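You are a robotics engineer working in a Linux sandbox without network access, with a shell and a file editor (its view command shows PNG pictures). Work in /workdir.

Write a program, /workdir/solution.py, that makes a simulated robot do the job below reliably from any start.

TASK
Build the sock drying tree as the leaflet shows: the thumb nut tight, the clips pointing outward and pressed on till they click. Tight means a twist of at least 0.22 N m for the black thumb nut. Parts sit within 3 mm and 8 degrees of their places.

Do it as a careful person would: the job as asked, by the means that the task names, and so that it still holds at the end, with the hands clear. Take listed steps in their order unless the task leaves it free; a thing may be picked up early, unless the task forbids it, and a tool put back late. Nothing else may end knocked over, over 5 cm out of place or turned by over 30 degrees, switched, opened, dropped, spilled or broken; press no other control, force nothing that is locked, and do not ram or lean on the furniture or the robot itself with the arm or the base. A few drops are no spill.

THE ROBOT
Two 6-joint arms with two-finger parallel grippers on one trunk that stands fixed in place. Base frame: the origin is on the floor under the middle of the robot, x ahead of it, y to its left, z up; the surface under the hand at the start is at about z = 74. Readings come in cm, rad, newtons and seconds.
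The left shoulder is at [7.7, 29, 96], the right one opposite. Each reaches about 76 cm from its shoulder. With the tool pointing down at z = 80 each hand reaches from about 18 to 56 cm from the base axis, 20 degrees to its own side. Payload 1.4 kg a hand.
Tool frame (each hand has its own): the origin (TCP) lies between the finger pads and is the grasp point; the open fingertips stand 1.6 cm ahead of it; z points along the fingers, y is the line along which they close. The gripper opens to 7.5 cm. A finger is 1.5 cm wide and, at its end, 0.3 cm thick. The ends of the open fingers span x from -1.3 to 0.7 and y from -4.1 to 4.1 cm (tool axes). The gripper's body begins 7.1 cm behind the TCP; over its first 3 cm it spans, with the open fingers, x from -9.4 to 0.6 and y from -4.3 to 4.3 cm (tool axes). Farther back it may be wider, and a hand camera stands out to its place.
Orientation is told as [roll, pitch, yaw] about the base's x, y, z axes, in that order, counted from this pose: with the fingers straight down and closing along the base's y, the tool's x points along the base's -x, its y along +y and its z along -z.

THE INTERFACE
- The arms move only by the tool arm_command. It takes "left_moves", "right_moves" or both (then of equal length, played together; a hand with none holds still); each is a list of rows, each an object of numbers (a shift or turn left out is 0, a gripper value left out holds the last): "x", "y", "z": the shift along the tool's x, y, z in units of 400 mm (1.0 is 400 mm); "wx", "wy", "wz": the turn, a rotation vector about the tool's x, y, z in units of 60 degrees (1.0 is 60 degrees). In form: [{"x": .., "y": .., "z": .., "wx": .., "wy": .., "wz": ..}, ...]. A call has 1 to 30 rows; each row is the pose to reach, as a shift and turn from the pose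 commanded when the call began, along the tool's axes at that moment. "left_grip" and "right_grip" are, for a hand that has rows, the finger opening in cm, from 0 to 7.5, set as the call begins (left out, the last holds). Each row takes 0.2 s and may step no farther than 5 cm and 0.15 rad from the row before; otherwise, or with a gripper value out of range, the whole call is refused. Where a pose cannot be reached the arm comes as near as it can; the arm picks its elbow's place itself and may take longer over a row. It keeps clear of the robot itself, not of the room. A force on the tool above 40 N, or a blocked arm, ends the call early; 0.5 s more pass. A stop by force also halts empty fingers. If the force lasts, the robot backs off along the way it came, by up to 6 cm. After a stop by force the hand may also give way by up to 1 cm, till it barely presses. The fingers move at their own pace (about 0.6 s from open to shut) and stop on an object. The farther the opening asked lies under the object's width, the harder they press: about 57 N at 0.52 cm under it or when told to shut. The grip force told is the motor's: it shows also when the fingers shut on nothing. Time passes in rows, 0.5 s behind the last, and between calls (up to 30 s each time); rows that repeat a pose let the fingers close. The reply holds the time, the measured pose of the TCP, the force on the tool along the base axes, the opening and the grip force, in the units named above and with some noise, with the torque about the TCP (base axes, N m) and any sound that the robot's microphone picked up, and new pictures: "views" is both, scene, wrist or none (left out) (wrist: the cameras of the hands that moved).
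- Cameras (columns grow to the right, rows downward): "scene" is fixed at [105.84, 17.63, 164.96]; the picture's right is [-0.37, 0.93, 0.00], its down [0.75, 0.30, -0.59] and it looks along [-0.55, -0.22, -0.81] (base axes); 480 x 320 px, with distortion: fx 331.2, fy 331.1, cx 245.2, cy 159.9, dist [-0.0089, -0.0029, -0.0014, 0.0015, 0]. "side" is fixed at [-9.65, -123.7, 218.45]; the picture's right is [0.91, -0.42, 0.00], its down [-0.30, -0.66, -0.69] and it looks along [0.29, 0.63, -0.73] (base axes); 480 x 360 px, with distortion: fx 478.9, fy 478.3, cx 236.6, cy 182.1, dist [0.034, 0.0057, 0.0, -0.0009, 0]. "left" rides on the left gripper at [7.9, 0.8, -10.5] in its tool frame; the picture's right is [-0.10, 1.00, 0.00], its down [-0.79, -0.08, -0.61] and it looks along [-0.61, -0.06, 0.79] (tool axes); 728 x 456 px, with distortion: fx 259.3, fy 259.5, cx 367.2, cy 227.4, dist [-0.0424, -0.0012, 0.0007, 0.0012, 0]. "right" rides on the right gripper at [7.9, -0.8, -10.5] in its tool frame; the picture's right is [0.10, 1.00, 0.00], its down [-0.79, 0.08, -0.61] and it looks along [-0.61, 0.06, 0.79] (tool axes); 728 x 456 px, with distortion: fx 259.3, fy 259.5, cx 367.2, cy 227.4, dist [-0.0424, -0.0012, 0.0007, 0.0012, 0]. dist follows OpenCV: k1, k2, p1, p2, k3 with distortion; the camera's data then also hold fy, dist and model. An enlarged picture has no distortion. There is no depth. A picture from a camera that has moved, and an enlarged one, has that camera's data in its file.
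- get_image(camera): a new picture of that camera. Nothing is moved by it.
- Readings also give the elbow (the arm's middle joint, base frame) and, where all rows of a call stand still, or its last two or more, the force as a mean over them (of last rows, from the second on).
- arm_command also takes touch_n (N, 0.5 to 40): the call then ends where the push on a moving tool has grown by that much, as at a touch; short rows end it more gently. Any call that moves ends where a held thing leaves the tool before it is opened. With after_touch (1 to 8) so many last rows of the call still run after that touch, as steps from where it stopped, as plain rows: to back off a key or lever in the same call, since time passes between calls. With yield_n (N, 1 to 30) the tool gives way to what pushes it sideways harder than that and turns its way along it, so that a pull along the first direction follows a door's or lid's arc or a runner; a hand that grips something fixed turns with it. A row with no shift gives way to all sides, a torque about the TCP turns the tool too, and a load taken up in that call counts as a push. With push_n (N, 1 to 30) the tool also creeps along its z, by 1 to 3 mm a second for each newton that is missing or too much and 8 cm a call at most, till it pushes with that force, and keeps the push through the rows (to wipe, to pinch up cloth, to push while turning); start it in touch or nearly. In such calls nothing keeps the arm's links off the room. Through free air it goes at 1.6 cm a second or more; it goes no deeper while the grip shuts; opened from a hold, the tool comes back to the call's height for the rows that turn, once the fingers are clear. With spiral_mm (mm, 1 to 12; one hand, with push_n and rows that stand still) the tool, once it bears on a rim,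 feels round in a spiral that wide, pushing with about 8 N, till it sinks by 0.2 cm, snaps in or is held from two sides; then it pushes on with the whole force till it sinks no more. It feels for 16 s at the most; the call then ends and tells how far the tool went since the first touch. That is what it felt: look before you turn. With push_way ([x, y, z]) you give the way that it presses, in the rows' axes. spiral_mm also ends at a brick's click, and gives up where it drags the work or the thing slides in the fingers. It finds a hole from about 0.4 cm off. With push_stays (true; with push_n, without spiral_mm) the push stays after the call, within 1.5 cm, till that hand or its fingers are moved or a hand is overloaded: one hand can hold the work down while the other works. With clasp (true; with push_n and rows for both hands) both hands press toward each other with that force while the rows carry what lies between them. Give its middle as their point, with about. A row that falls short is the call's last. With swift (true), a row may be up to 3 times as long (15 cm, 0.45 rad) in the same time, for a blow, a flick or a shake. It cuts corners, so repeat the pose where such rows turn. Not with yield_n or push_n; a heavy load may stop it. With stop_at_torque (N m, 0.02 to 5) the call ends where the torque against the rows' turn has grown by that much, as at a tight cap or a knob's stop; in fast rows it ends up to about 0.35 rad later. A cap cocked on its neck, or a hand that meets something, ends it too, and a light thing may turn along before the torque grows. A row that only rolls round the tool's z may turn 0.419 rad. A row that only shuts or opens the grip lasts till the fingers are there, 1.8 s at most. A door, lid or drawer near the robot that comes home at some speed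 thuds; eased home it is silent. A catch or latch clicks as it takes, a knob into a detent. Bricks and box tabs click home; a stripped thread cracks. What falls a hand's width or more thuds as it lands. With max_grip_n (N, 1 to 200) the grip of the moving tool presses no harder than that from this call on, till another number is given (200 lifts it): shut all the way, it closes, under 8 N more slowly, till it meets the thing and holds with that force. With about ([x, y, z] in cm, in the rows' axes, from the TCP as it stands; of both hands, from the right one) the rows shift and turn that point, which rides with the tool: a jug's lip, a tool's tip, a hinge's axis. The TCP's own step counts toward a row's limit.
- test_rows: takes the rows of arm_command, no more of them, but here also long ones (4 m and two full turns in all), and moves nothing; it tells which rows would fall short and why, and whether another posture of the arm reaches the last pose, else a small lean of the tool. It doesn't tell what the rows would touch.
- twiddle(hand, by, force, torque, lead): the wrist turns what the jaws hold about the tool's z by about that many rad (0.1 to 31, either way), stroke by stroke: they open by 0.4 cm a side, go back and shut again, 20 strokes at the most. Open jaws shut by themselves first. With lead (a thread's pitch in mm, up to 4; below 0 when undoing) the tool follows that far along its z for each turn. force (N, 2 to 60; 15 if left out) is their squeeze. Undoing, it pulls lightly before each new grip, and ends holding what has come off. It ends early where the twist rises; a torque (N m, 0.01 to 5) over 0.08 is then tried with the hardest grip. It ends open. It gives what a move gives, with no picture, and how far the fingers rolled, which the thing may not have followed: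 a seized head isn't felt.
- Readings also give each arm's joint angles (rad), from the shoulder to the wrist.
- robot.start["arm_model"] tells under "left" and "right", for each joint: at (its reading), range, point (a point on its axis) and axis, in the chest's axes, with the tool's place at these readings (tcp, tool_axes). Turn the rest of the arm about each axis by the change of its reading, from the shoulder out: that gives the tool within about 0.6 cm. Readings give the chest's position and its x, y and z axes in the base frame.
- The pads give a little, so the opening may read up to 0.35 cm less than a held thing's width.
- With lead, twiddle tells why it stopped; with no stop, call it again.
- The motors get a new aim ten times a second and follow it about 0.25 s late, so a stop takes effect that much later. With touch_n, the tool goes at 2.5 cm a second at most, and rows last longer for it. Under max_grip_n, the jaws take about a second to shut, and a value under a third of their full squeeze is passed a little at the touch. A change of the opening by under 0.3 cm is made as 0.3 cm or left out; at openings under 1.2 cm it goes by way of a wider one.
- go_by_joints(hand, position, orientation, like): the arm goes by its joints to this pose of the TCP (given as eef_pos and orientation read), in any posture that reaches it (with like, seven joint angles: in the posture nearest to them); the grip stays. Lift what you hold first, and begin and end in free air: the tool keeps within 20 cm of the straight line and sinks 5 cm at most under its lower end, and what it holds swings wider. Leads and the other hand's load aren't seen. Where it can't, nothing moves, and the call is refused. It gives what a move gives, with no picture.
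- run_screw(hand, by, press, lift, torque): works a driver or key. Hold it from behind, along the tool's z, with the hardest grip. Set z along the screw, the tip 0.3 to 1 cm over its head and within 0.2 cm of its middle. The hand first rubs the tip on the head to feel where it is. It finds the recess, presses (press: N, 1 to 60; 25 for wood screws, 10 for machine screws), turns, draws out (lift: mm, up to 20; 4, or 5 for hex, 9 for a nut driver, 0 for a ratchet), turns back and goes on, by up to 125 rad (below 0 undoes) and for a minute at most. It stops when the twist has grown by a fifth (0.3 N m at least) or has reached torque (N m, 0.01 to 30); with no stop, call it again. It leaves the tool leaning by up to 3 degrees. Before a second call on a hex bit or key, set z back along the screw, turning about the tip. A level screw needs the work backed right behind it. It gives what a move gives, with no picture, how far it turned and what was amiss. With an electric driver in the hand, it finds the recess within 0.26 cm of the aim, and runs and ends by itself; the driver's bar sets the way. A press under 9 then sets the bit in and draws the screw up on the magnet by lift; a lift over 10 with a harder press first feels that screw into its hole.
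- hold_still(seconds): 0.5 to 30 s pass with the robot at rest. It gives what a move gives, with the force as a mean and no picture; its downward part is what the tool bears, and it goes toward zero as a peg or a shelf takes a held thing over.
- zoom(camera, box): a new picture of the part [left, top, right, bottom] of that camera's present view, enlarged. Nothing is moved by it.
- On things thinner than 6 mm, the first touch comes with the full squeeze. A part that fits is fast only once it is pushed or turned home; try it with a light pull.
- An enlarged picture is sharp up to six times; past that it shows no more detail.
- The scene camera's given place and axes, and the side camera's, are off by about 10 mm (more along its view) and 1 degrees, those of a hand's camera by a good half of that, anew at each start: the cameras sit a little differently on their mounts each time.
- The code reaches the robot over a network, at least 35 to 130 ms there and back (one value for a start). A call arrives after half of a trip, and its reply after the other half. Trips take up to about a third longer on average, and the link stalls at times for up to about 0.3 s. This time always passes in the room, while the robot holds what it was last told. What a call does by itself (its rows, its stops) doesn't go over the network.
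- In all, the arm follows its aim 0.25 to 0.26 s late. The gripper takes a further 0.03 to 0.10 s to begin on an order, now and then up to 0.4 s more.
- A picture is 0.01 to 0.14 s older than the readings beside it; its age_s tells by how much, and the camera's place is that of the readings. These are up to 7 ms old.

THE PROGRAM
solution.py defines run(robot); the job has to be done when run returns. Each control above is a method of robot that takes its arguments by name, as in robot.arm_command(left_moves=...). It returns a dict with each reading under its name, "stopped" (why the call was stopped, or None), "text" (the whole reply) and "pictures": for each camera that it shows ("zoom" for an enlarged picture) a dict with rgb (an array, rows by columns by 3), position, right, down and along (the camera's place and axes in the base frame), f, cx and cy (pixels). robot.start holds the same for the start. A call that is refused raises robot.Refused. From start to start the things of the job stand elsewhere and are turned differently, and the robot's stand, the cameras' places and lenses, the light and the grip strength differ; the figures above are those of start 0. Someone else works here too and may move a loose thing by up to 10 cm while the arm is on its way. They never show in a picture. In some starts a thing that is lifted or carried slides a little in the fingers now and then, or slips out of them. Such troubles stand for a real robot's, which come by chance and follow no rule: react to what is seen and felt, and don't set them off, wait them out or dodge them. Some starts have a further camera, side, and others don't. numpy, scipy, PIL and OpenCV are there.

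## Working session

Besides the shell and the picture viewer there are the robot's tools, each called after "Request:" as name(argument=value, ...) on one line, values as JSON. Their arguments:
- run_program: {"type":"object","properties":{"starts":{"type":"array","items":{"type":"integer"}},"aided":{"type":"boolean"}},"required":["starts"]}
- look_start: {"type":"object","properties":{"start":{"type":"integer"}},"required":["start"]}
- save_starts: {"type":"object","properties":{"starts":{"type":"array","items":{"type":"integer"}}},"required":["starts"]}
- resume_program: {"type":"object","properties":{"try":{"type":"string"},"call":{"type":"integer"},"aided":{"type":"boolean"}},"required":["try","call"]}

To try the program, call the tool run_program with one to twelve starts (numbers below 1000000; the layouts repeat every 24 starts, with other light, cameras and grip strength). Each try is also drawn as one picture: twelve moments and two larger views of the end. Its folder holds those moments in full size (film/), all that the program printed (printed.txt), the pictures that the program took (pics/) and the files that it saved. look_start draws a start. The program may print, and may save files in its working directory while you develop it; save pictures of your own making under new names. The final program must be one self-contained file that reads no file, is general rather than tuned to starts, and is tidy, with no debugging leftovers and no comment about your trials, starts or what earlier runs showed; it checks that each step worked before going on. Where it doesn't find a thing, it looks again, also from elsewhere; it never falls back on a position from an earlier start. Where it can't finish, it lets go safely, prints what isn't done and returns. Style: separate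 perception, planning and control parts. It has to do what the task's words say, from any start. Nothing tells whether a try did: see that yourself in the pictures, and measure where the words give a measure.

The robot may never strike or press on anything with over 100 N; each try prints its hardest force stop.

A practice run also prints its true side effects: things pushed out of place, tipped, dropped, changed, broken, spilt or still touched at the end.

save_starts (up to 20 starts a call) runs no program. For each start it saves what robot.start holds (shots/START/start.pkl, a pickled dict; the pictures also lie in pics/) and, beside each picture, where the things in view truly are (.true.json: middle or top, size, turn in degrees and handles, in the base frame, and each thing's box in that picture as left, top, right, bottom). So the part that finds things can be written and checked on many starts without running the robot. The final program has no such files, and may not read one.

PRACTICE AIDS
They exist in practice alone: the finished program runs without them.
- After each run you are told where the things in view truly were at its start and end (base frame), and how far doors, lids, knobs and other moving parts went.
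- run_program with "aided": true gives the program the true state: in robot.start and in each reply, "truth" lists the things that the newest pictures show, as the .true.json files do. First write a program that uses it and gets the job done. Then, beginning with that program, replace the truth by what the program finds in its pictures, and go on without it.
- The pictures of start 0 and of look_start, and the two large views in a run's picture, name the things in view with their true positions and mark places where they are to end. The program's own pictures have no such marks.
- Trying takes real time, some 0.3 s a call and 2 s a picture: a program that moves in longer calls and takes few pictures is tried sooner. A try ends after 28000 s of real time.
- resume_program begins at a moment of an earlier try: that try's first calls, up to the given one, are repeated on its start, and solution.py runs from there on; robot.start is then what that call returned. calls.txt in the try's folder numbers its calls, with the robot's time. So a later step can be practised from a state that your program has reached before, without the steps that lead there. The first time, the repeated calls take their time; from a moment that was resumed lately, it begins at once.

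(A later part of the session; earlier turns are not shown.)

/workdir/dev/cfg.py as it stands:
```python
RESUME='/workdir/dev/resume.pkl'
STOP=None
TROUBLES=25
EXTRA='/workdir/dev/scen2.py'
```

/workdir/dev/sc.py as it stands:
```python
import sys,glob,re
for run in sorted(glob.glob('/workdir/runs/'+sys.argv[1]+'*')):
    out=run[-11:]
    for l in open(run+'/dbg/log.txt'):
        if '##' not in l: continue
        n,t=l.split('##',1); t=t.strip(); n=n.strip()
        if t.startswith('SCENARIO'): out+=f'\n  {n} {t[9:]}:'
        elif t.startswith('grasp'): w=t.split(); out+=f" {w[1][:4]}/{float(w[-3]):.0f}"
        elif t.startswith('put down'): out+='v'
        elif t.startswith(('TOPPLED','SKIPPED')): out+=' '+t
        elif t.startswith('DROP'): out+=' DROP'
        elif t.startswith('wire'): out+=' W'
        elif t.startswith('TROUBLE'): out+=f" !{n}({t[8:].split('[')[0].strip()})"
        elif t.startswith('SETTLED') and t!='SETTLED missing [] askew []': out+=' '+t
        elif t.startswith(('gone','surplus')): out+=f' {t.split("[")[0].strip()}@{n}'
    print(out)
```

```bash
cd /workdir && cat src/i_hand.py src/f_world.py
```

```text
# ======================================================================================
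# Control: one arm with its gripper
# ======================================================================================

class Trouble(Exception):
    """A step went wrong in a way that another try may mend."""

    def __init__(self, message, lost_near=None):
        super().__init__(message)
        self.lost_near = lost_near


@dataclass
class Held:
    kind: Kind
    width: float
    expected: np.ndarray    # its place in the tool frame, as it was taken or first measured
    place: np.ndarray       # and as last seen
    measured: bool = False


class Hand:
    """Moves the true tool pose.

    The joints are soft and stick: each trails its aim by its friction and by a bias that is learnt. For fine
    moves the aim is shaken, less and less, which leaves the joints in the middle of their friction's range.
    """

    SHAKE = np.array([10, 27, -22, 15, -12, 12]) * 1e-3

    def __init__(self, robot, world, name):
        self.robot, self.world, self.name, self.side = robot, world, name, SIDES[name]
        self.held, self.q, self.heard = None, posture(self.read_tool(robot.start, name), self.side), ""
        self.given_mount = world.mounts[name]
        self._note(robot.start)
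        self.aim, self.opening, self.aim_known = self.q.copy(), self.width, True
        self.bias = np.zeros(6)

    @staticmethod
    def read_tool(reply, name):
        return pose(reply[name + "_eef_pos"], Rotation.from_euler("xyz", reply[name + "_orientation"]).as_rotvec()) @ FINGERS_DOWN

    @property
    def tool(self):
        return self.world.tool(self.name, self.q)

    @property
    def load(self):
        """The place of the held part."""
        return self.tool @ self.held.place

    def _note_tool(self, reading):
        q = posture(reading, self.side)
        if np.isfinite(q).all():
            self.world.arm_moved(self.name, np.abs(q - self.q).max())
            self.q = q

    def note_camera(self, reading):
        self._note_tool(reading @ inverse(self.given_mount))

    def _note(self, reply):
        self._note_tool(self.read_tool(reply, self.name))
        self.width, self.torque = reply[self.name + "_grip_width"], np.array(reply[self.name + "_torque"])
        self.force = np.array(reply.get(self.name + "_mean force", reply[self.name + "_force"]))  # dev
        self.heard += "".join(line for line in reply["text"].splitlines() if line.startswith("heard"))

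    def _call(self, control, **arguments):
        DEV.call()  # dev
        try:
            reply = control(**arguments)
        except self.robot.Refused as refusal:
            raise Trouble(f"the {self.name} arm refused a move: {refusal}") from refusal
        self._note(reply)
        DEV.reply(self, reply)  # dev
        return reply

    def _send(self, aims, opening):
        """Plays a list of aims, with rows added where they lie too far apart."""
        rows, last, options = [], self.aim, {}
        for aim in aims:
            step = between(forward(last, self.side), forward(aim, self.side))
            rows += list(np.linspace(last, aim, 2 + int(max(norm(step[:3]) / 4.2, norm(step[3:]) / 0.135)))[1:])
            last = aim
        if opening is not None:
            self.opening = options[self.name + "_grip"] = float(opening)
        for first in range(0, len(rows), 30):
            chunk = np.clip(rows[first:first + 30], JOINT_LOW - (0, 0, 0.1, 0, 0, 0), JOINT_HIGH)
            steps = inverse(forward(self.aim, self.side)) @ forward(chunk, self.side)
            moves = [dict(zip(("x", "y", "z", "wx", "wy", "wz"), np.r_[T[:3, 3] / 40, turn_of(T) / (60 * DEG)].tolist())) for T in steps]
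            reply = self._call(self.robot.arm_command, **{self.name + "_moves": moves}, **options)
            self.aim = chunk[-1]
            stop = reply["stopped"] or "out of reach" * ("out of reach" in reply["text"])
            if stop:
                self.aim, self.aim_known = self.q.copy(), False
            if self.held and ("left the tool" in stop or self.width < 0.4 * self.held.width - 0.02):
                name, point, self.held = self.held.kind.name, apply(self.load, self.held.kind.middle), None
                raise Trouble(f"the {name} slipped out of the {self.name} hand", point)
            if stop:
                raise Trouble(f"the {self.name} arm was stopped: {stop}")

    def readings_for(self, tool):
        true = posture(tool, self.side)
        if not np.isfinite(true).all():
            raise Trouble(f"the {self.name} arm can't reach a pose")
        return true - self.world.joint_errors(self.name, true)

    def _push_offset(self, q, force):
        """The part of the aim that makes the tool push with a force."""
        return jacobian(q, self.side, forward(q, self.side)[:3, 3])[:3].T @ force / 100 / STIFFNESS

    def follow(self, postures, opening=None, force=None, learn=0.25, shake=None):
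        """Takes the readings through the postures, pushing with a force if one is given."""
        aims, passed, sense = [], self.q, np.zeros(6)
        for k, q in enumerate(postures):
            moving = np.abs(q - passed) > 2e-3
            sense, passed = np.where(moving, np.sign(q - passed), sense), np.where(moving, q, passed)
            aim = q + self.bias + (sense * FRICTION_LAG if shake is None else (-1) ** k * shake[k] * self.SHAKE)
            aims.append(aim if force is None else aim + self._push_offset(q, force))
        self._send(aims, opening)
        DEV.follow(self, postures[-1], shake)  # dev
        if force is None and self.aim_known:
            self.bias += learn * np.clip(postures[-1] - self.q, -0.015, 0.015)

    def travel(self, corners, opening=None):
        pace, postures = 2.2 if self.held else 3.4, []
        for a, b in zip(corners, corners[1:]):
            step = between(forward(a, self.side), forward(b, self.side))
            postures += list(np.linspace(a, b, 2 + int(max(norm(step[:3]) / pace, norm(step[3:]) / 0.11)))[1:])
        before = postures[-2] if len(postures) > 1 else corners[0]
        self.follow(postures[:-1] + [before + share * (postures[-1] - before) for share in (0.6, 0.9, 1)], opening)

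    def glide(self, goal, pace=0.5, start=None, **options):
        """Takes the tool along a straight line."""
        start = self.tool if start is None else start
        step = between(start, goal)
        count = 1 + int(max(norm(step[:3]) / pace, norm(step[3:]) / 0.08))
        self.follow([self.readings_for(nudged(start, step * k / count)) for k in range(1, count + 1)], **options)

    def ease(self, goal, start=None, rows=28, **options):
        """A short and exact straight move."""
        start = self.tool if start is None else start
        step, shares = between(start, goal), np.linspace(0, 1, rows)
        postures = [self.readings_for(nudged(start, step * min(1, share / 0.65))) for share in shares]
        self.follow(postures, shake=np.r_[np.linspace(1, 0.12, rows - 1), 0], **options)

    def swing(self, axis, hold, first, last, **options):
        """Takes the tool, whose pose is given in an upright frame, round that frame's axis from one angle to another."""
        angles = np.linspace(first, last, 2 + int(abs(last - first) / 0.131))[1:]
        self.follow([self.readings_for(axis @ upright((0, 0, 0), angle) @ hold) for angle in angles], **options)

    def settle(self, goal, point, tolerance):
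        """Brings a point of the tool to its place in the goal pose."""
        for _ in range(4):
            self.ease(goal, learn=0.6)
            miss = apply(goal, point) - apply(self.tool, point)
            DEV.note("settle", miss * 10, between(self.tool, goal)[3:] / DEG)  # dev
            if norm(miss * (1, 1, 0.5)) < tolerance:
                break

    def grip(self, opening):
        """Opens or shuts the fingers with the arm slack where it is."""
        rows = 2 + int(abs(opening - self.width) / 2.5)
        self._send([self.q + self.bias] * rows, opening)

    def reset_aim(self):
        """A stop of either arm leaves the aim unknown; this sets it anew. The hand must be in free air."""
        tool = forward(self.q, self.side)
        angles = Rotation.from_matrix((tool @ FINGERS_DOWN)[:3, :3]).as_euler("xyz")
        aim = self.q.copy()
        self._call(self.robot.go_by_joints, hand=self.name, position=tool[:3, 3].tolist(), orientation=angles.tolist())
        self.aim, self.aim_known = aim, True


def lies_flat(place):
    return tilt_of(place) < 5 * DEG and place[2, 3] < TABLE + 0.9


@dataclass(eq=False)
class Thing:
    kind: Kind
    place: np.ndarray
    slot: slice                 # its share of the estimator's state
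    mounted: bool = False
    seat: "Seat" = None
    sightings: int = 0

    @property
    def middle(self):
        return apply(self.place, self.kind.middle)

    @property
    def askew(self):
        """Whether it is neither in the tree nor flat on the table."""
        return not self.mounted and self.kind is not STAND and not lies_flat(self.place)

    @property
    def sits(self):
        """Whether it is on its seat; the nut may still be at the top of its thread."""
        miss = self.seat.miss(self.place)
        turn = norm(miss[3:] if self.kind.slender else miss[3:5])
        return norm(miss[:2]) < 0.3 and -0.3 < miss[2] < 0.3 + THREAD * (self.kind is NUT) and turn < 8 * DEG


@dataclass(eq=False)
class Seat:
    """A place in the tree, with the heights above it at which the part's bore has to find something."""
    anchor: Thing
    offset: np.ndarray
    gates: list

    @property
    def place(self):
        return self.anchor.place @ self.offset

    def miss(self, place):
        """The shift and turn of a place from the seat, along the seat's axes."""
        return between(np.eye(4), inverse(self.place) @ place)


class World:
    """A Kalman filter for the places of the things and for the errors of each arm's readings.

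    An arm's true joint angles are the readings plus an offset, a sag under its own weight, and a
    wobble that fades as it moves on. Its camera sits a little off the given mount.
    """

    OFFSET, SAG, WOBBLE, MOUNT, PER_ARM, MOST_THINGS = 0, 6, 12, 18, 24, 24
    SAG_MEAN = np.array([0, 0.04, 0.06, 0.4, 0.4, 0]) * DEG
    WOBBLE_SIZE = np.array([0.08, 0.08, 0.08, 0.13, 0.13, 0.15]) * DEG
    PLAY = {HUB: ((0.03, 0.03, 0.01), np.array([0.7, 0.7, 2.5]) * DEG)}
    OTHER_PLAY = ((0.03, 0.03, 0.02), np.array([0.3, 0.3, 2.5]) * DEG)

    def __init__(self, mounts):
        self.mounts, self.things = dict(mounts), []
        self.errors = {name: np.r_[np.zeros(6), self.SAG_MEAN, np.zeros(6)] for name in SIDES}
        arm = np.r_[np.array([1, 1.5, 1.5, 2.5, 2, 2]) * DEG, self.SAG_MEAN * 0.8, self.WOBBLE_SIZE, [0.4] * 3, [0.6 * DEG] * 3]
        self.covariance = np.diag(np.r_[arm, arm, np.zeros(6 * self.MOST_THINGS)] ** 2)
        self.table = None

    def _share(self, name, part):
        first = self.PER_ARM * list(SIDES).index(name) + part
        return slice(first, first + 6)

    def joint_errors(self, name, q):
        offset, sag, wobble = self.errors[name].reshape(3, 6)
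        return offset + sag * weight_torques(q, SIDES[name]) + wobble

    def tool(self, name, q):
        """The true pose of the tool at these readings."""
        return forward(q + self.joint_errors(name, q), SIDES[name])

    def arm_moved(self, name, change):
        if change > 3e-3:
            kept, wobble = 0.9 * math.exp(-change / 0.25), self._share(name, self.WOBBLE)
            self.errors[name][self.WOBBLE:] *= kept
            self.covariance[wobble] *= kept
            self.covariance[:, wobble] *= kept
            self.covariance[wobble, wobble] += np.diag((1 - kept ** 2) * self.WOBBLE_SIZE ** 2)

    def loose(self, kind=None):
        return [thing for thing in self.things if not thing.mounted and kind in (None, thing.kind)]

    def mounted(self, kind):
        return [thing for thing in self.things if thing.mounted and thing.kind is kind]

    @property
    def missing(self):
        """The kinds of which not every part is known."""
        return [kind for kind in KINDS if sum(thing.kind is kind for thing in self.things) < kind.count]

    def blocks(self, without=()):
        return [each for thing in self.things if thing not in without for each in thing.kind.blocks(thing.place)]

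    def free_seats(self, kind):
        anchor_kind, offsets, gates = MOUNTS[kind]
        seats = [Seat(anchor, offset, gates) for anchor in self.mounted(anchor_kind) for offset in offsets]
        return [seat for seat in seats if all(apart(seat.place[:3, 3], thing.place[:3, 3]) > 1 for thing in self.mounted(kind))]

    def riders(self, anchor):
        """All that is mounted on a thing, and on that in turn."""
        direct = [thing for thing in self.things if thing.seat and thing.seat.anchor is anchor]
        return direct + [rider for thing in direct for rider in self.riders(thing)]

    def add(self, kind, place, shifts, turns, seat=None):
        taken = {thing.slot.start for thing in self.things}
        first = next(k for k in range(2 * self.PER_ARM, len(self.covariance), 6) if k not in taken)
        thing = Thing(kind, place, slice(first, first + 6), seat is not None, seat)
        self.covariance[thing.slot] = self.covariance[:, thing.slot] = 0
        self.things.append(thing)
        if seat:
            self._tie(thing)
        self.doubt(thing, shifts, turns)
        return thing

    def _tie(self, thing):
        """Makes a mounted part share the errors of what it is on."""
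        anchor = thing.seat.anchor
        carry = lever(thing.place[:3, 3] - anchor.place[:3, 3])
        self.covariance[thing.slot] = carry @ self.covariance[anchor.slot]
        self.covariance[:, thing.slot] = self.covariance[:, anchor.slot] @ carry.T

    def reseat(self, thing):
        """Forgets all but the turn of a mounted part, and of those on it: each is on its seat, within its play."""
        for each in [thing] + self.riders(thing):
            miss = each.seat.miss(each.place)
            each.place = each.seat.place @ upright(miss[2] * (each.kind is NUT) * UP, miss[5])
            self._tie(each)
            self.covariance[each.slot, each.slot] += self._variance(each, *self.PLAY.get(each.kind, self.OTHER_PLAY))

    def _variance(self, thing, shifts, turns):
        turn_shows = thing.askew or any(each.kind.period for each in [thing] + self.riders(thing))
        return np.diag(np.r_[shifts, turns[:2], turns[2] * turn_shows] ** 2)

    def doubt(self, thing, shifts, turns):
        """Allows for a move of a thing with all that is on it, by so much along and about the base's axes."""
        carry = np.zeros((len(self.covariance), 6))
        for each in [thing] + self.riders(thing):
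            carry[each.slot] = lever(each.place[:3, 3] - thing.place[:3, 3])
        self.covariance += carry @ self._variance(thing, shifts, turns) @ carry.T

    def _sensitivity(self, name, q, thing):
        """How each state shifts and turns the thing, or else the fingers, in the eyes of a camera."""
        rows, tool = np.zeros((6, len(self.covariance))), self.tool(name, q)
        point = (thing.place if thing else tool)[:3, 3]
        rows[:, self._share(name, self.MOUNT)] = -lever(point - (tool @ self.mounts[name])[:3, 3]) @ np.kron(np.eye(2), tool[:3, :3])
        if thing:
            joints = jacobian(q + self.joint_errors(name, q), SIDES[name], point)
            rows[:, self._share(name, self.OFFSET)] = rows[:, self._share(name, self.WOBBLE)] = -joints
            rows[:, self._share(name, self.SAG)] = -joints * weight_torques(q, SIDES[name])
            rows[:, thing.slot] = np.eye(6)
        return rows

    def spread(self, name, q, thing=None):
        rows = self._sensitivity(name, q, thing)
        return rows @ self.covariance @ rows.T

    def learn(self, name, q, fit, thing=None):
        """Takes in the fit of a thing, or else of the fingers, seen from the hand's camera."""
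        rows = self._sensitivity(name, q, thing)
        miss = between(thing.place if thing else self.tool(name, q), fit.place)
        cross = self.covariance @ rows.T
        gain = cross @ np.linalg.inv(np.eye(6) + fit.information @ rows @ cross)
        change = gain @ (fit.information @ miss + fit.pull)
        self.covariance -= gain @ fit.information @ cross.T
        self.covariance = (self.covariance + self.covariance.T) / 2
        for arm in SIDES:
            self.errors[arm] += change[self._share(arm, 0).start:self._share(arm, self.MOUNT).start]
            self.mounts[arm] = nudged(self.mounts[arm], change[self._share(arm, self.MOUNT)])
        for each in self.things:
            each.place = nudged(each.place, change[each.slot])
        if thing:
            thing.sightings += 1
```

```bash
cd /workdir && python3 dev/sc.py 031 | cut -c1-220 | head -150
```

```text
/031_start1 clip/5v arm/5v stan/10
  148 arm +: arm/0v surplus clip@163 surplus clip@163 TOPPLED [92] !176(the arm is not as it was seen) arm/90v
  200 clip +: clip/0v TOPPLED []
  218 arm - twice: arm/0v TOPPLED [91] arm/90v TOPPLED [91] arm/90v
  284 clip - twice: clip/0v TOPPLED [] TOPPLED []
  304 hub on arm: hub/5 DROP hub/0v
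  347 clip in dish: clip/20 !352(the clip is not as it was seen) W clip/15v
  373 arm on hub: arm/5 DROP !395(the arm is not as it was seen) arm/180v arm/90 !428(the arm is not as it was seen) arm/90 !437(the arm is not as it was seen) arm/90v
  461 drip on clip: drip/5 DROP drip/5v
  502 clip on stand: clip/5 DROP !522(the clip is not as it was seen) clip/5v
031_start11 clip/5v arm/5v arm/0v clip/0v stan/30
  184 arm +: arm/0v TOPPLED [91] !210(the arm is not as it was seen) arm/90 !219(the arm is not as it was seen) !226(the arm is not as it was seen) arm/90 !235(the arm is not as it was seen) !241(the arm is not as it was
  251 clip +: clip/0v TOPPLED [92] !278(the arm is not as it was seen) arm/90 !287(the arm is not as it was seen) !293(the arm is not as it was seen) arm/90 !302(the arm is not as it was seen) !309(the arm is not as it w
  333 arm - twice: arm/0v TOPPLED [90] arm/90v TOPPLED [90] arm/90v
  397 clip - twice: clip/0v TOPPLED [] TOPPLED []
  417 hub on arm: hub/5 DROP hub/5v
  457 clip in dish: clip/5 DROP W clip/90 !480(the clip is not as it was seen) W clip/90 !489(the clip is not as it was seen) W clip/90v
  515 arm on hub: arm/5 DROP
  530 drip on clip: drip/5 DROP
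  548 clip on stand: clip/5 DROP clip/5v
/031_start3 gone clip@33 clip/5v clip/5v arm/5v clip/35 !154(the clip is not as it was seen) clip/40 !174(the clip doesn't show in the left hand)v stan/10
  200 arm +: arm/0v TOPPLED [92] arm/90v
  248 clip +: clip/0v TOPPLED [91] !270(the clip is not as it was seen) !276(the clip is not as it was seen) W clip/90v
  302 arm - twice: arm/0v TOPPLED [90] !331(the arm is not as it was seen) arm/90v
  356 clip - twice: clip/0v TOPPLED [] TOPPLED []
  375 hub on arm: hub/5 DROP hub/10v
  421 clip in dish: clip/5 DROP W clip/20v
  461 arm on hub: arm/5 DROP !485(the arm is not as it was seen) arm/90v
  509 drip on clip: drip/5 DROP drip/5v
  545 clip on stand: clip/5 DROP clip/0v
/031_start5 hub/5v surplus clip@108 arm/5 gone arm@117 !117(the arm is not as it was seen) arm/5v surplus clip@132 arm/30v stan/15
  177 arm +: arm/0v TOPPLED [92] arm/90v arm/90v arm/90v arm/90v arm/90v arm/90v arm/90v
  368 clip +: clip/0v TOPPLED []
  387 arm - twice: arm/0v TOPPLED [89] arm/90v TOPPLED [89] arm/90v
  454 clip - twice: clip/0v TOPPLED [] TOPPLED []
  474 hub on arm: hub/25 DROP hub/35v
  515 clip in dish: SKIPPED
  515 arm on hub: arm/10 DROP
  533 drip on clip: drip/5 DROP !555(the drip collar is not as it was seen) drip/0v
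  579 clip on stand: clip/5 DROP !603(the clip is not as it was seen) W !607(the clip is not as it was seen) W clip/90v
/031_start7 arm/5v clip/0v clip/0v clip/10v stan/25
  185 arm +: arm/0v TOPPLED [91] arm/90v
  231 clip +: clip/0v TOPPLED []
  252 arm - twice: arm/0v TOPPLED [90] arm/90v TOPPLED [90] arm/90v arm/90 gone arm@329v
  348 clip - twice: clip/0v TOPPLED [] TOPPLED []
  368 hub on arm: hub/5 DROP hub/5v
  414 clip in dish: clip/15 DROP clip/90v
  453 arm on hub: arm/5 DROP !473(the arm is not as it was seen) arm/90v
  496 drip on clip: drip/5 DROP drip/5v
  537 clip on stand: clip/5 DROP clip/5v
/031_start9 arm/5v arm/5v arm/0v arm/20v stan/10
  184 arm +: arm/0v TOPPLED [91] arm/90v
  227 clip +: clip/0v TOPPLED []
  246 arm - twice: arm/0v TOPPLED [91] arm/90v TOPPLED [180] arm/180vv arm/90v
  339 clip - twice: clip/0v TOPPLED [90] W clip/90 !366(the clip is not as it was seen) W !370(the clip is not as it was seen) W clip/90v
  393 hub on arm: hub/5 DROP hub/0v
  432 clip in dish: clip/15 DROP
  449 arm on hub: arm/5 DROP arm/90v
  495 drip on clip: drip/5 DROP gone clip@515 drip/0v !546(the clip is not as it was seen)
  550 clip on stand: clip/5 DROP clip/5 !577(the clip is not as it was seen) !581(the clip is not as it was seen) clip/5v
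```

```bash
cd /workdir && cat dev/scen2.py dev/scen_lib.py; cat dev/devtools.py
```

```text
exec(open('/workdir/dev/scen_lib.py').read())
def build():
    job.survey()
    while not W.mounted(STAND):
        try: job.next_step()()
        except Trouble as t: DEV.trouble(job,t); job.troubled,job.lost_near=True,t.lost_near
    topple('arm +',ARM,1); topple('clip +',CLIP,1); topple('arm - twice',ARM,-1,True); topple('clip - twice',CLIP,-1,True)
    drop('hub on arm',HUB,over(ARM,5,(0,4,0)))
    drop('clip in dish',CLIP,over(DRIP,6,(3.5,0,0)))
    drop('arm on hub',ARM,over(HUB,6.5,(4,0,0)))
    drop('drip on clip',DRIP,over(CLIP,5,(0,3,0)))
    drop('clip on stand',CLIP,over(STAND,5,(6,0,0)))
    job.withdraw(); DEV.world(job)
job.build=build
P=job.planner; W=job.world
def settle_down():
    for _ in range(12):
        step=job.next_step()
        if not(step==job.recover or getattr(step,'func',None)==job.rescue): break
        DEV.checkpoint(job)
        try: step()
        except Trouble as t: DEV.trouble(job,t); job.troubled,job.lost_near=True,t.lost_near
    DEV.log('SETTLED missing',[k.name for k in W.missing],'askew',[t.kind.name for t in W.things if t.askew])
def drop(label,kind,middles,turn=(0,0,0),yaws=range(0,360,20)):
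    """middles(thing) -> list of points for the part's middle"""
    DEV.log('SCENARIO',label); best=None
    for t in W.loose(kind):
        for h in job.hands:
            G=[g for g in grasps_of(kind) if not g.skew][::1 if kind.slender else 2]
            pk=P.picks(h,kind,t.place,G,P.obstacles(h,[t]))
            ms=middles(t)
            if not ms: continue
            places=np.array([upright(m,y*DEG)@pose(turn=np.array(turn)*DEG)@pose(-np.array(kind.middle)) for m in ms for y in yaws])
            for g in sorted(pk,key=lambda g:pk[g]+g.cost)[:8 if kind.slender else 200]:
                c=P.strain(h,places@g.tool)+pk[g]+g.cost
                for k in np.argsort(c)[:5]:
                    if c[k]<np.inf and (best is None or c[k]<best[0]) and P._line_room(h,places[k]@g.tool,1,min(7.5,g.width+2),P.obstacles(h,[t]))>0.5: best=(c[k],Pick(h,t,g,0),places[k])
    if not best: DEV.log('SKIPPED'); return
    _,pick,place=best; h=pick.hand
    try:
        job.take(pick); job.travel(h,place@pick.grasp.tool)
        job.lost_near=apply(h.load,kind.middle); DEV.log('DROP at',job.lost_near); w=h.held.width; h.held=None; h.grip(min(7.5,w+2))
        if abs(h.tool[2,1])>.3: h.glide(h.tool@pose((0,0,-4)),pace=4,learn=0)
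    except Trouble as t: DEV.trouble(job,t); job.lost_near=t.lost_near
    job.troubled=True; settle_down()
def over(kind,dz,off=(0,0,0)): return lambda t:[apply(o.place,np.add(o.kind.middle,off))+dz*UP for o in W.things if o.kind is kind and o is not t]
def free(kind,dz):
    def f(t):
        pl,room=P.free_places(DRIP,[t]); return [p[:3,3]+dz*UP for p in pl[::18][::3]]
    return f
def topple(label,kind,sign,twice=False):
    DEV.log('SCENARIO',label)
    m=np.array([kind.middle[0],0,kind.height/2]); roll=lambda a:pose(m,(a*DEG,0,0))@pose(-m)
    real=Grasp.__dict__['for_laying']
    try:
        for goal in (90,180)[:1+twice]:
            Grasp.for_laying=classmethod(lambda cls,held:real.__func__(cls,replace(held,place=held.place@roll(sign*goal))))
            if goal==90:
                g=Grasp(pinch((m[0],0),m[2],0,0),1.2,3.0,0)
                pick=P.direct(W.loose(kind),{h:{g:0} for h in job.hands})
                if not pick: DEV.log('SKIPPED'); return
                job.take(pick); job.put_down(pick.hand)
            else:
                for t in [t for t in W.things if t.askew][:1]: job.rescue(t)
            DEV.log('TOPPLED',[round(tilt_of(t.place)/DEG) for t in W.things if t.askew])
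    except Trouble as t: DEV.trouble(job,t); job.troubled,job.lost_near=True,t.lost_near
    finally: Grasp.for_laying=real
    settle_down()
import numpy as np, cv2, pickle, time, os, sys
np.set_printoptions(precision=2,suppress=True,linewidth=200)
class DevStop(Exception): pass
class Dev:
    Stop=DevStop
    def __init__(s): s.n=0; s.k=0; s.f=None; s.G=None; s.truth=None; s.t0=time.time(); s.clock=0; s.moves=[]
    def begin(s,robot):
        os.makedirs('dbg',exist_ok=True); s.f=open('dbg/log.txt','w',buffering=1); s.robot=robot; s.state=None
        cfg=dict(); exec(open('/workdir/dev/cfg.py').read(),cfg); s.cfg=cfg
        if robot.start.get('clock',1)>0.5 or 'left_eef_pos' not in robot.start:
            s.state=pickle.load(open(cfg['RESUME'],'rb')); s.n=s.state['n']; s.k=s.state['k']
            class P:
                start=s.state['start']
                def __getattr__(_,a): return getattr(robot,a)
            s.robot=P()
        return s.robot
    def checkpoint(s,job):
        w=job.world; T=w.things
        st=dict(n=s.n,k=s.k,start=s.robot.start,errors=w.errors,mounts=w.mounts,cov=w.covariance,table=w.table and w.table.__dict__,
            things=[dict(t.__dict__,kind=t.kind.name,seat=t.seat and (T.index(t.seat.anchor),t.seat.offset,t.seat.gates)) for t in T],
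            hands=[dict({k:v for k,v in h.__dict__.items() if k not in('robot','world','held')},held=h.held and dict(h.held.__dict__,kind=h.held.kind.name)) for h in job.hands],gains=job.eyes.gains,site=job.planner.site,
            setbacks=job.planner.setbacks,job={k:v for k,v in job.__dict__.items() if isinstance(v,(bool,int,float,np.ndarray))},active=job.active and job.active.name)
        pickle.dump(st,open(f'dbg/ck{s.n:04d}.pkl','wb')); s.log('checkpoint',s.n,'sim %.0f real %.0f'%(s.clock,time.time()-s.t0))
        stop=s.cfg.get('STOP')
        if stop and sum(t.mounted for t in T)>=stop: s.world(job); job.MOST_TROUBLES=-1; raise DevStop
    def restore(s,job,st=None):
        st=st or s.state; G=s.G
        if getattr(s,'cfg',{}).get('EXTRA'): exec(open(s.cfg['EXTRA']).read(),dict(G,job=job))
        if not st: return
        w=job.world; K={k.name:k for k in G['KINDS']}
        w.errors,w.mounts,w.covariance=st['errors'],st['mounts'],st['cov']
        if st['table']: w.table=G['TableMap'].__new__(G['TableMap']); w.table.__dict__.update(st['table']); w.table.__dict__.setdefault('edges',np.array([[1,0,-26.],[0,1,68],[0,-1,48]]))
        for d in st['things']:
            t=G['Thing'](None,None,None); t.__dict__.update(d); t.kind=K[d['kind']]; w.things.append(t)
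        for t in w.things:
            if t.seat: t.seat=G['Seat'](w.things[t.seat[0]],*t.seat[1:])
        for h,d in zip(job.hands,st['hands']):
            h.__dict__.update(d)
            if h.held: h.held=G['Held'](**dict(h.held,kind=K[h.held['kind']]))
            if h.name==st['active']: job.active=h
        job.eyes.gains=st['gains']; job.planner.site=st['site']; job.planner.setbacks=st.get('setbacks',[]); job.__dict__.update(st['job'])
        if hasattr(job,'after_restore'): job.after_restore()
    def trouble(s,job,t):
        import traceback
        s.log('TROUBLE',t,[f.name for f in traceback.extract_tb(t.__traceback__)]); s.troubles=getattr(s,'troubles',0)+1
        if s.troubles>s.cfg.get('TROUBLES',99): s.world(job); raise DevStop
    def guard(s):
        import contextlib; return contextlib.suppress(DevStop)
    def call(s): s.n+=1
    def note(s,*a):
        if s.f: print(f'{s.n:4d}',*[round(float(x),3) if isinstance(x,(float,np.floating)) else 'seen' if type(x).__name__=='Fit' else x for x in a],file=s.f)
    def log(s,*a): s.note('##',*a)
    def reply(s,hand,r):
        s.clock=r.get('clock',0)
        extra=[l for l in r['text'].split('\n') if not l.startswith(('left_','right_','chest','clock','stops so far')) and 'joints allow' not in l and l.strip()]
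        if extra or r['stopped']: s.log('reply',r['stopped'],extra)
    def follow(s,h,goal,shake):
        s.note('move' if shake is None else 'ease',h.name[0],h.tool[:3,3],'miss',np.round((h.q-goal)*1000,1),'F',h.force,'T',h.torque,'w',h.width)
    def raw(s,view): return cv2.imencode('.jpg',np.ascontiguousarray(view.raw),[1,96,cv2.IMWRITE_JPEG_SAMPLING_FACTOR,cv2.IMWRITE_JPEG_SAMPLING_FACTOR_444])[1]
    def fit(s,name,view,shape,guess,spread,blockers,starts,fit):
        if not view or not fit: s.note('fit',name,'no view'); return
        G=s.G; d=G['between'](guess,fit.place); s.k+=1
        s.note('fit',s.k,name,'OK' if fit.good else 'BAD','seen %.1f out %.2f det %.2f col %.2f'%(fit.seen,fit.outline,fit.detail,fit.colour),'at',fit.place[:3,3],'yaw %.1f tilt %.1f'%(G['yaw_of'](fit.place)*57.3,G['tilt_of'](fit.place)*57.3),'d',d[:3]*10,d[3:]*57.3)
        if not s.f: return
        pickle.dump(dict(n=s.n,name=name,lens=(view.place,view.focal,view.centre,view.bend),gain=view.gain,raw=s.raw(view),shape=s.key(shape),guess=guess,spread=spread,blockers=[(s.key(a),b) for a,b in blockers],starts=starts,place=fit.place),open(f'dbg/f{s.k:03d}.pkl','wb'))
    def key(s,shape):
        for k in s.G['KINDS']:
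            if k.shape is shape: return k.name
        return float(2*np.abs(shape.corners[0][:,1]).min())
    def draw(s,view,shape,place,blockers,text):
        im=np.ascontiguousarray((np.clip(view.rgb,0,1)*255).astype(np.uint8)[:,:,::-1]); e=s.G['visible_edges'](view,shape,place,blockers)
        for u,o in zip(e.pixels,e.outline): cv2.circle(im,tuple(np.round(u*8).astype(int).tolist()),7,(255,0,255) if o else (255,255,0),-1,cv2.LINE_AA,3)
        cv2.putText(im,text,(4,445),0,.7,(0,255,255),2); return im
    def glance(s,view,covered,found):
        found=[(p.kind,p.pixel,p.yaw) for p in found]
        s.k+=1; s.note('glance',s.k,[k.name for k,_,_ in found])
        if not s.f: return
        im=np.ascontiguousarray((np.clip(view.rgb,0,1)*255).astype(np.uint8)[:,:,::-1]); cv2.drawContours(im,cv2.findContours(covered,0,1)[0],-1,(0,255,255),1)
        for k,u,y in found: cv2.putText(im,k.name[:4],tuple(u.astype(int).tolist()),0,.45,(255,0,255),1)
        cv2.putText(im,str(s.k),(4,445),0,.7,(0,255,255),2); cv2.imwrite(f'dbg/f{s.k:03d}.jpg',im)
        pickle.dump(dict(n=s.n,name='glance',lens=(view.place,view.focal,view.centre,view.bend),gain=view.gain,raw=s.raw(view),covered=np.packbits(covered)),open(f'dbg/f{s.k:03d}.pkl','wb'))
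    def hexagon(s,view,stand,yaws,scores,blockers):
        s.k+=1; s.note('hex',s.k,'best %.0f'%(yaws[scores.argmax()]*57.3),np.round(scores[::3],1))
        if view and s.f:
            im=np.ascontiguousarray((np.clip(view.rgb,0,1)*255).astype(np.uint8)[:,:,::-1]); cv2.imwrite(f'dbg/f{s.k:03d}.jpg',im)
            pickle.dump(dict(n=s.n,name='hex',lens=(view.place,view.focal,view.centre,view.bend),gain=view.gain,raw=s.raw(view),place=stand.place,blockers=[(s.key(a),b) for a,b in blockers]),open(f'dbg/f{s.k:03d}.pkl','wb'))
    def world(s,job):
        G=s.G; w=job.world
        for t in sorted(w.things,key=lambda t:t.kind.name):
            c={'arm':4.3,'clip':2.2}.get(t.kind.name,0); s.log('thing',t.kind.name,G['apply'](t.place,(c,0,0)),'yaw %.1f tilt %.1f'%(G['yaw_of'](t.place)*57.3,G['tilt_of'](t.place)*57.3),t.sightings,'mounted'*t.mounted)
        for h in job.hands: s.log('cal',h.name,w.errors[h.name][:12]*57.3,'mount',G['between'](h.given_mount,w.mounts[h.name])*[1,1,1,57,57,57],'bias',h.bias*1000)
        if w.table:
            L=w.table.leaflet; s.log('leaflet',None if L is None else (L[:3,3],round(G['yaw_of'](L)*57.3)))
            inl=w.table.from_edge(np.stack(np.meshgrid(*map(np.arange,w.table.SIZE),indexing='ij'),-1)*.5+w.table.ORIGIN); s.log('edges',w.table.edges.ravel()); im=cv2.cvtColor(np.clip((inl*20+80)*(inl>0),0,255).astype(np.uint8),8); P=lambda p:tuple(((p[:2]-w.table.ORIGIN)/w.table.CELL)[::-1].astype(int).tolist())
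            for t in w.things:
                for p in G['apply'](t.place,t.kind.probes): cv2.circle(im,P(p),1,(0,0,255),-1)
            if L is not None: cv2.line(im,P(G['apply'](L,(0,21,0))),P(G['apply'](L,(0,-21,0))),(0,255,0),1)
            cv2.imwrite('dbg/map.png',im)
        s.log('time real %.0f cpu %.0f sim %.0f'%(time.time()-s.t0,time.process_time(),s.clock)); pickle.dump(s.moves,open('dbg/moves.pkl','wb'))
DEV=Dev()
```

```bash
cd /workdir && awk '$1>=143 && $1<=182' runs/031_start3/dbg/log.txt | cut -c1-230
```

```text
 143 move l [25.38 23.29 79.43] miss [-2.3 -7.9  3.2  0.5  2.8 -1.6] F [ 0.4  0.  -0.4] T [ 0.02  0.   -0.05] w 1.1
 144 glance 89 []
 145 fit 90 held arm OK seen 28.2 out 0.92 det 0.93 col 1.00 at [22.05 17.42 77.74] yaw 60.1 tilt 0.2 d [ 0.07 -0.32  1.62] [-0.01  0.63  0.18]
 146 move l [25.25 23.29 76.44] miss [-2.3  4.9  2.  -4.6  0.4  2.2] F [ 0.7 -1.   0.8] T [-0.01  0.05  0.03] w 1.1
 147 ease l [25.48 23.4  75.73] miss [ 0.8  0.2 -0.5 -4.2  4.5  1.3] F [0.8 0.  0.7] T [0.01 0.02 0.01] w 1.1
 149 move l [25.64 23.46 79.22] miss [ 2.6  2.7 -3.2 -2.3  0.6  2.2] F [-0.1  0.1 -1.7] T [-0.02 -0.01  0.  ] w 2.7
 150 fit 91 arm OK seen 39.7 out 0.98 det 0.97 col 1.00 at [22.14 17.59 74.  ] yaw 60.4 tilt 0.1 d [ 0.42  0.5  -0.02] [-0.02 -0.09  0.4 ]
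 150 ## grasp clip left [19.48  6.01 74.6 ] cost 7.543 pitch 35.0 skew 0.0
 151 move l [20.76  7.31 79.44] miss [ 0.7 -6.6  4.9 -6.3  5.3 -3.3] F [-1.1  1.  -0.1] T [ 0.    0.01 -0.03] w 3.0
 152 glance 92 ['stand']
 153 fit 93 clip OK seen 24.6 out 0.79 det 0.84 col 0.98 at [18.38  4.07 74.1 ] yaw 47.1 tilt 0.8 d [ 3.29 -4.03  1.06] [-0.71 -0.47  0.  ]
 153 fit 94 clip moved OK seen 24.6 out 0.81 det 0.86 col 0.98 at [18.36  4.06 73.97] yaw 47.2 tilt 0.1 d [ 3.16 -4.17 -0.31] [ 0.05 -0.02  0.14]
 154 fit 95 fallen clip OK seen 24.7 out 0.97 det 0.97 col 0.98 at [18.13  4.36 73.73] yaw 47.4 tilt 6.6 d [ 0.03 -2.2   1.55] [-11.22   2.01  -0.37]
 154 ## TROUBLE the clip is not as it was seen ['build', 'set_up_stand', 'take', 'approach']
 155 move l [20.44  7.66 79.31] miss [ 0.4 -0.8  1.1 -1.3  0.5 -1. ] F [-0.8 -0.2 -0.4] T [ 0.01  0.01 -0.01] w 3.0
 156 move l [ 24.26  42.53 100.08] miss [-0.2 -5.1  3.6 -3.6 -7.3  2.5] F [ 0.3  0.  -2. ] T [ 0.02 -0.01  0.05] w 3.0
 158 move r [25.05  3.71 84.81] miss [-1.3 -2.8  4.   0.5  1.7  0.1] F [ 0.  -0.6  1.1] T [ 0.    0.   -0.02] w 7.5
 159 fit 96 clip OK seen 30.4 out 0.73 det 0.76 col 0.99 at [17.78  4.74 74.36] yaw 47.3 tilt 5.0 d [-3.52  3.83  6.36] [-0.57  2.17 -0.21]
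 159 fit 97 clip moved OK seen 30.4 out 0.73 det 0.71 col 0.99 at [17.45  4.79 74.1 ] yaw 49.6 tilt 6.3 d [-6.76  4.29  3.77] [-3.11  2.92  1.97]
 160 fit 98 fallen clip OK seen 30.3 out 0.99 det 0.96 col 0.99 at [18.24  4.31 74.33] yaw 47.1 tilt 0.9 d [ 1.17 -2.23  6.96] [-8.21  8.79 -0.15]
 160 ## grasp clip left [19.43  5.95 74.66] cost 5.914 pitch 40.0 skew -20.0
 162 move r [ 24.07 -42.35 100.04] miss [ 0.8 -3.4  4.8 -1.2  4.8  0.3] F [ 1.8 -0.3  0.6] T [-0.01 -0.03  0.  ] w 7.5
 163 move l [20.65  7.36 79.46] miss [ 3.2 -3.7  6.   0.2  5.6 -1.6] F [-0.4 -0.2  0.4] T [0.03 0.01 0.  ] w 3.4
 164 glance 99 []
 165 fit 100 clip OK seen 21.4 out 0.95 det 0.97 col 0.98 at [18.15  4.2  74.05] yaw 47.3 tilt 6.3 d [ 0.96 -1.76 -0.04] [-0.43 -0.3  -0.02]
 166 move l [20.66  7.22 79.44] miss [ 0.7 -2.8  4.  -1.5  3.1 -3.6] F [-0.1  1.   0. ] T [ 0.02 -0.02  0.01] w 3.4
 167 move l [20.82  7.12 76.79] miss [ 0.8 -0.8 -3.7  3.   2.2  1.3] F [-1.6 -0.1  1.8] T [ 0.08 -0.05 -0.02] w 3.4
 168 ease l [20.97  7.   76.69] miss [  0.9 -19.7 -10.3  29.6   0.1  -6.1] F [-0.7  0.2  5.1] T [ 0.31 -0.28 -0.01] w 3.4
 168 settle [-2.77  1.61 -7.51] [-0.14 -0.08 -0.33]
 169 ease l [20.89  6.98 76.77] miss [  2.6 -16.5 -11.8  36.   -7.9  -8.8] F [ 1.1 -1.1  8.6] T [ 0.72 -0.66 -0.16] w 3.38
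 169 settle [-1.93  1.88 -8.4 ] [-0.09 -0.75 -0.69]
 170 ease l [20.86  7.02 76.76] miss [  3.2 -20.9  -4.1  26.6  -7.7  -7.4] F [ 1.8 -0.5 12.2] T [ 0.92 -0.84 -0.12] w 3.38
 170 settle [-1.66  1.46 -8.18] [ 0.12 -0.42 -0.66]
 171 ease l [20.79  7.05 76.75] miss [  1.9 -18.6  -6.5  31.7  -6.8  -2.7] F [ 2.2 -0.6 13.6] T [ 1.1  -1.01 -0.2 ] w 3.38
 171 settle [-0.9   1.15 -8.11] [ 0.07 -0.54 -0.35]
 172 ## gripped 1.25 of 1.25
 173 move l [19.67  7.84 78.59] miss [  0.1  47.7  16.6 -34.5   2.3  21.5] F [ 1.   0.3 -1.4] T [-0.02 -0.04  0.  ] w 1.25
 174 fit 101 held clip BAD seen 18.7 out 0.67 det 0.66 col 0.45 at [16.01  5.99 75.99] yaw 23.7 tilt 4.8 d [-1.93  0.68  1.  ] [-1.14 -0.26 -2.76]
 174 fit 102 held swung clip BAD seen 23.3 out 0.64 det 0.56 col 0.50 at [16.76  6.17 75.01] yaw 26.1 tilt 33.7 d [ 5.52  2.46 -8.79] [ 12.2  -30.46   0.61]
 174 ## TROUBLE the clip doesn't show in the left hand ['build', 'rescue', 'take', 'check_load']
 175 move l [19.3  8.1 77.7] miss [ -0.7  24.8  11.1 -29.6   4.7   5.8] F [-0.1  0.   1.5] T [0.05 0.   0.  ] w 1.25
 175 ## put down clip [30.  51.  74.6] 120.0
 176 move l [28.85 52.17 78.69] miss [ -6.6  33.8   7.2 -30.9  12.8  21.3] F [ 1.1  0.1 -1. ] T [ 0.    0.01 -0.04] w 1.25
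 177 glance 103 []
 178 fit 104 held clip OK seen 19.0 out 1.00 det 0.99 col 0.84 at [30.71 48.47 76.26] yaw 115.7 tilt 1.9 d [-0.16 -2.49  2.48] [-0.41 -2.   -2.79]
 179 move l [28.68 51.93 76.58] miss [-4.2 23.9  8.7 -0.1  2.  15.3] F [ 0.9 -1.5  2.3] T [ 0.    0.02 -0.04] w 1.25
 180 ease l [28.74 51.76 76.44] miss [ -0.7  16.3   9.5  23.2 -16.5  12.9] F [-0.4  0.8  4.1] T [ 0.   -0.01 -0.01] w 1.25
 182 move l [28.58 51.21 78.59] miss [ -1.5  33.2  12.5 -32.2  -1.4   3.6] F [-0.6  1.3 -1.7] T [ 0.01 -0.02  0.03] w 2.75
```

```bash
cd /workdir && awk '$1>=200 && $1<=250' runs/031_start11/dbg/log.txt | grep -v " move \| ease " | cut -c1-230
```

```text
 204 fit 110 arm OK seen 29.8 out 0.77 det 0.57 col 0.86 at [32.05 24.3  73.91] yaw 1.0 tilt 0.1 d [ 1.14  1.73 -0.93] [0.12 0.01 0.94]
 204 fit 111 arm moved OK seen 29.8 out 0.75 det 0.56 col 0.86 at [32.05 24.3  73.91] yaw 1.0 tilt 0.1 d [ 1.14  1.73 -0.93] [0.12 0.   0.95]
 205 fit 112 fallen arm OK seen 28.0 out 0.98 det 0.95 col 0.99 at [32.04 23.85 74.91] yaw 1.8 tilt 91.0 d [-2.63 -4.18 17.53] [-90.95   8.94  -8.95]
 205 ## TOPPLED [91]
 205 ## checkpoint 205 sim 299 real 322
 207 fit 113 arm OK seen 38.8 out 0.98 det 0.98 col 0.99 at [32.02 23.84 74.89] yaw 1.5 tilt 90.2 d [-0.21 -0.07 -0.24] [ 0.88  0.61 -0.89]
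 209 fit 114 arm OK seen 37.1 out 0.85 det 0.88 col 1.00 at [32.03 23.89 74.82] yaw 1.8 tilt 90.1 d [ 0.33  0.2  -0.92] [ 0.   -0.2   0.41]
 210 fit 115 fallen arm OK seen 37.8 out 0.97 det 0.97 col 0.99 at [32.12 23.96 74.44] yaw -0.0 tilt 84.9 d [-1.52 -6.09 12.25] [-84.52   9.62  -8.98]
 210 ## TROUBLE the arm is not as it was seen ['settle_down', 'rescue']
 210 ## checkpoint 210 sim 306 real 330
 211 ## checkpoint 211 sim 309 real 331
 213 fit 116 arm OK seen 39.0 out 0.97 det 0.94 col 0.99 at [32.08 23.77 74.47] yaw 0.0 tilt 86.3 d [-0.41 -1.86  0.33] [-1.4   0.03 -0.01]
 215 fit 117 arm OK seen 37.3 out 0.97 det 0.97 col 1.00 at [32.13 24.   74.43] yaw 0.0 tilt 85.3 d [ 0.46  0.98 -0.3 ] [ 0.71 -0.12  0.11]
 215 ## grasp arm left [36.2  24.63 74.5 ] cost -4.082 pitch 90.0 skew 0.0
 217 glance 118 ['arm', 'clip']
 218 fit 119 arm OK seen 35.4 out 0.88 det 0.89 col 1.00 at [32.02 23.86 74.51] yaw 0.2 tilt 85.6 d [-0.79 -0.66  0.67] [-0.18  0.35 -0.12]
 219 fit 120 fallen arm OK seen 37.7 out 1.00 det 0.99 col 1.00 at [31.99 23.85 74.96] yaw 2.2 tilt 92.1 d [-3.13 -7.61 19.61] [-91.95  10.96  -7.94]
 219 ## TROUBLE the arm is not as it was seen ['settle_down', 'rescue', 'take', 'approach']
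 219 ## checkpoint 219 sim 315 real 341
 220 ## checkpoint 220 sim 319 real 342
 222 fit 121 arm OK seen 38.5 out 0.89 det 0.90 col 0.99 at [32.   23.95 75.09] yaw 2.8 tilt 91.2 d [0.06 1.03 1.3 ] [ 0.94  0.58 -0.01]
 223 fit 122 fallen arm OK seen 38.8 out 0.98 det 0.95 col 0.99 at [32.06 23.81 74.64] yaw 0.9 tilt 88.7 d [-1.46 -7.53 13.04] [-88.47   9.96  -8.53]
 225 fit 123 arm OK seen 37.1 out 0.78 det 0.84 col 1.00 at [32.04 23.82 74.94] yaw 2.5 tilt 91.2 d [ 0.59 -0.46 -1.49] [ 0.09 -0.71  0.36]
 225 fit 124 arm moved OK seen 37.1 out 0.80 det 0.85 col 1.00 at [32.03 23.81 74.99] yaw 2.9 tilt 91.2 d [ 0.51 -0.58 -0.96] [ 0.13 -0.4   0.47]
 226 fit 125 fallen arm OK seen 37.8 out 0.97 det 0.97 col 0.99 at [32.08 23.99 74.46] yaw 0.1 tilt 84.8 d [-1.63 -5.63 12.18] [-84.53   9.8   -8.91]
 226 ## TROUBLE the arm is not as it was seen ['settle_down', 'rescue']
 226 ## checkpoint 226 sim 324 real 351
 227 ## checkpoint 227 sim 327 real 353
 229 fit 126 arm OK seen 39.1 out 0.94 det 0.93 col 0.99 at [32.07 23.8  74.52] yaw 0.3 tilt 86.2 d [-0.08 -1.85  0.62] [-1.38  0.14  0.06]
 231 fit 127 arm OK seen 37.3 out 0.98 det 0.98 col 1.00 at [32.1  23.98 74.47] yaw 0.2 tilt 85.4 d [ 0.38  0.27 -0.44] [ 0.55 -0.19  0.13]
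 231 ## grasp arm left [36.17 24.66 74.52] cost -4.084 pitch 90.0 skew 0.0
 233 glance 128 ['arm', 'clip']
 234 fit 129 arm OK seen 35.2 out 0.88 det 0.88 col 1.00 at [32.   23.87 74.54] yaw 0.3 tilt 85.7 d [-0.75 -0.91  0.68] [-0.22  0.33 -0.14]
 235 fit 130 fallen arm OK seen 37.7 out 1.00 det 0.99 col 0.99 at [31.97 23.88 74.95] yaw 2.3 tilt 92.0 d [-3.11 -7.62 19.39] [-91.87  11.    -7.89]
 235 ## TROUBLE the arm is not as it was seen ['settle_down', 'rescue', 'take', 'approach']
 235 ## checkpoint 235 sim 334 real 362
 236 ## checkpoint 236 sim 337 real 363
 238 fit 131 arm OK seen 38.6 out 0.93 det 0.91 col 0.99 at [31.99 23.98 75.02] yaw 2.5 tilt 91.0 d [0.23 0.98 0.72] [ 1.    0.28 -0.08]
 240 fit 132 arm OK seen 37.1 out 0.81 det 0.86 col 1.00 at [32.05 23.93 74.91] yaw 2.3 tilt 91.0 d [ 0.8   0.31 -1.08] [ 0.13 -0.56  0.34]
 241 fit 133 fallen arm OK seen 37.7 out 0.97 det 0.97 col 1.00 at [32.07 24.   74.47] yaw 0.2 tilt 84.8 d [-1.54 -5.98 12.49] [-84.54   9.89  -8.8 ]
 241 ## TROUBLE the arm is not as it was seen ['settle_down', 'rescue']
 241 ## checkpoint 241 sim 341 real 369
 242 ## checkpoint 242 sim 344 real 370
 244 fit 134 arm OK seen 39.1 out 0.95 det 0.93 col 0.99 at [32.06 23.81 74.54] yaw 0.3 tilt 86.2 d [-0.11 -1.87  0.64] [-1.38  0.11  0.03]
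 246 fit 135 arm OK seen 37.4 out 0.98 det 0.98 col 1.00 at [32.11 24.   74.49] yaw 0.3 tilt 85.5 d [ 0.6  0.3 -0.4] [ 0.49 -0.2   0.12]
 246 ## grasp arm left [36.16 24.67 74.53] cost -4.09 pitch 90.0 skew 0.0
 248 glance 136 ['arm', 'clip']
 249 fit 137 arm OK seen 35.0 out 0.88 det 0.88 col 1.00 at [31.98 23.88 74.56] yaw 0.5 tilt 85.7 d [-0.77 -0.91  0.69] [-0.18  0.36 -0.12]
 250 fit 138 fallen arm OK seen 37.7 out 1.00 det 1.00 col 0.99 at [31.98 23.9  74.94] yaw 2.3 tilt 91.8 d [-2.95 -7.62 19.12] [-91.66  10.95  -7.87]
 250 ## TROUBLE the arm is not as it was seen ['settle_down', 'rescue', 'take', 'approach']
 250 ## checkpoint 250 sim 350 real 379
```

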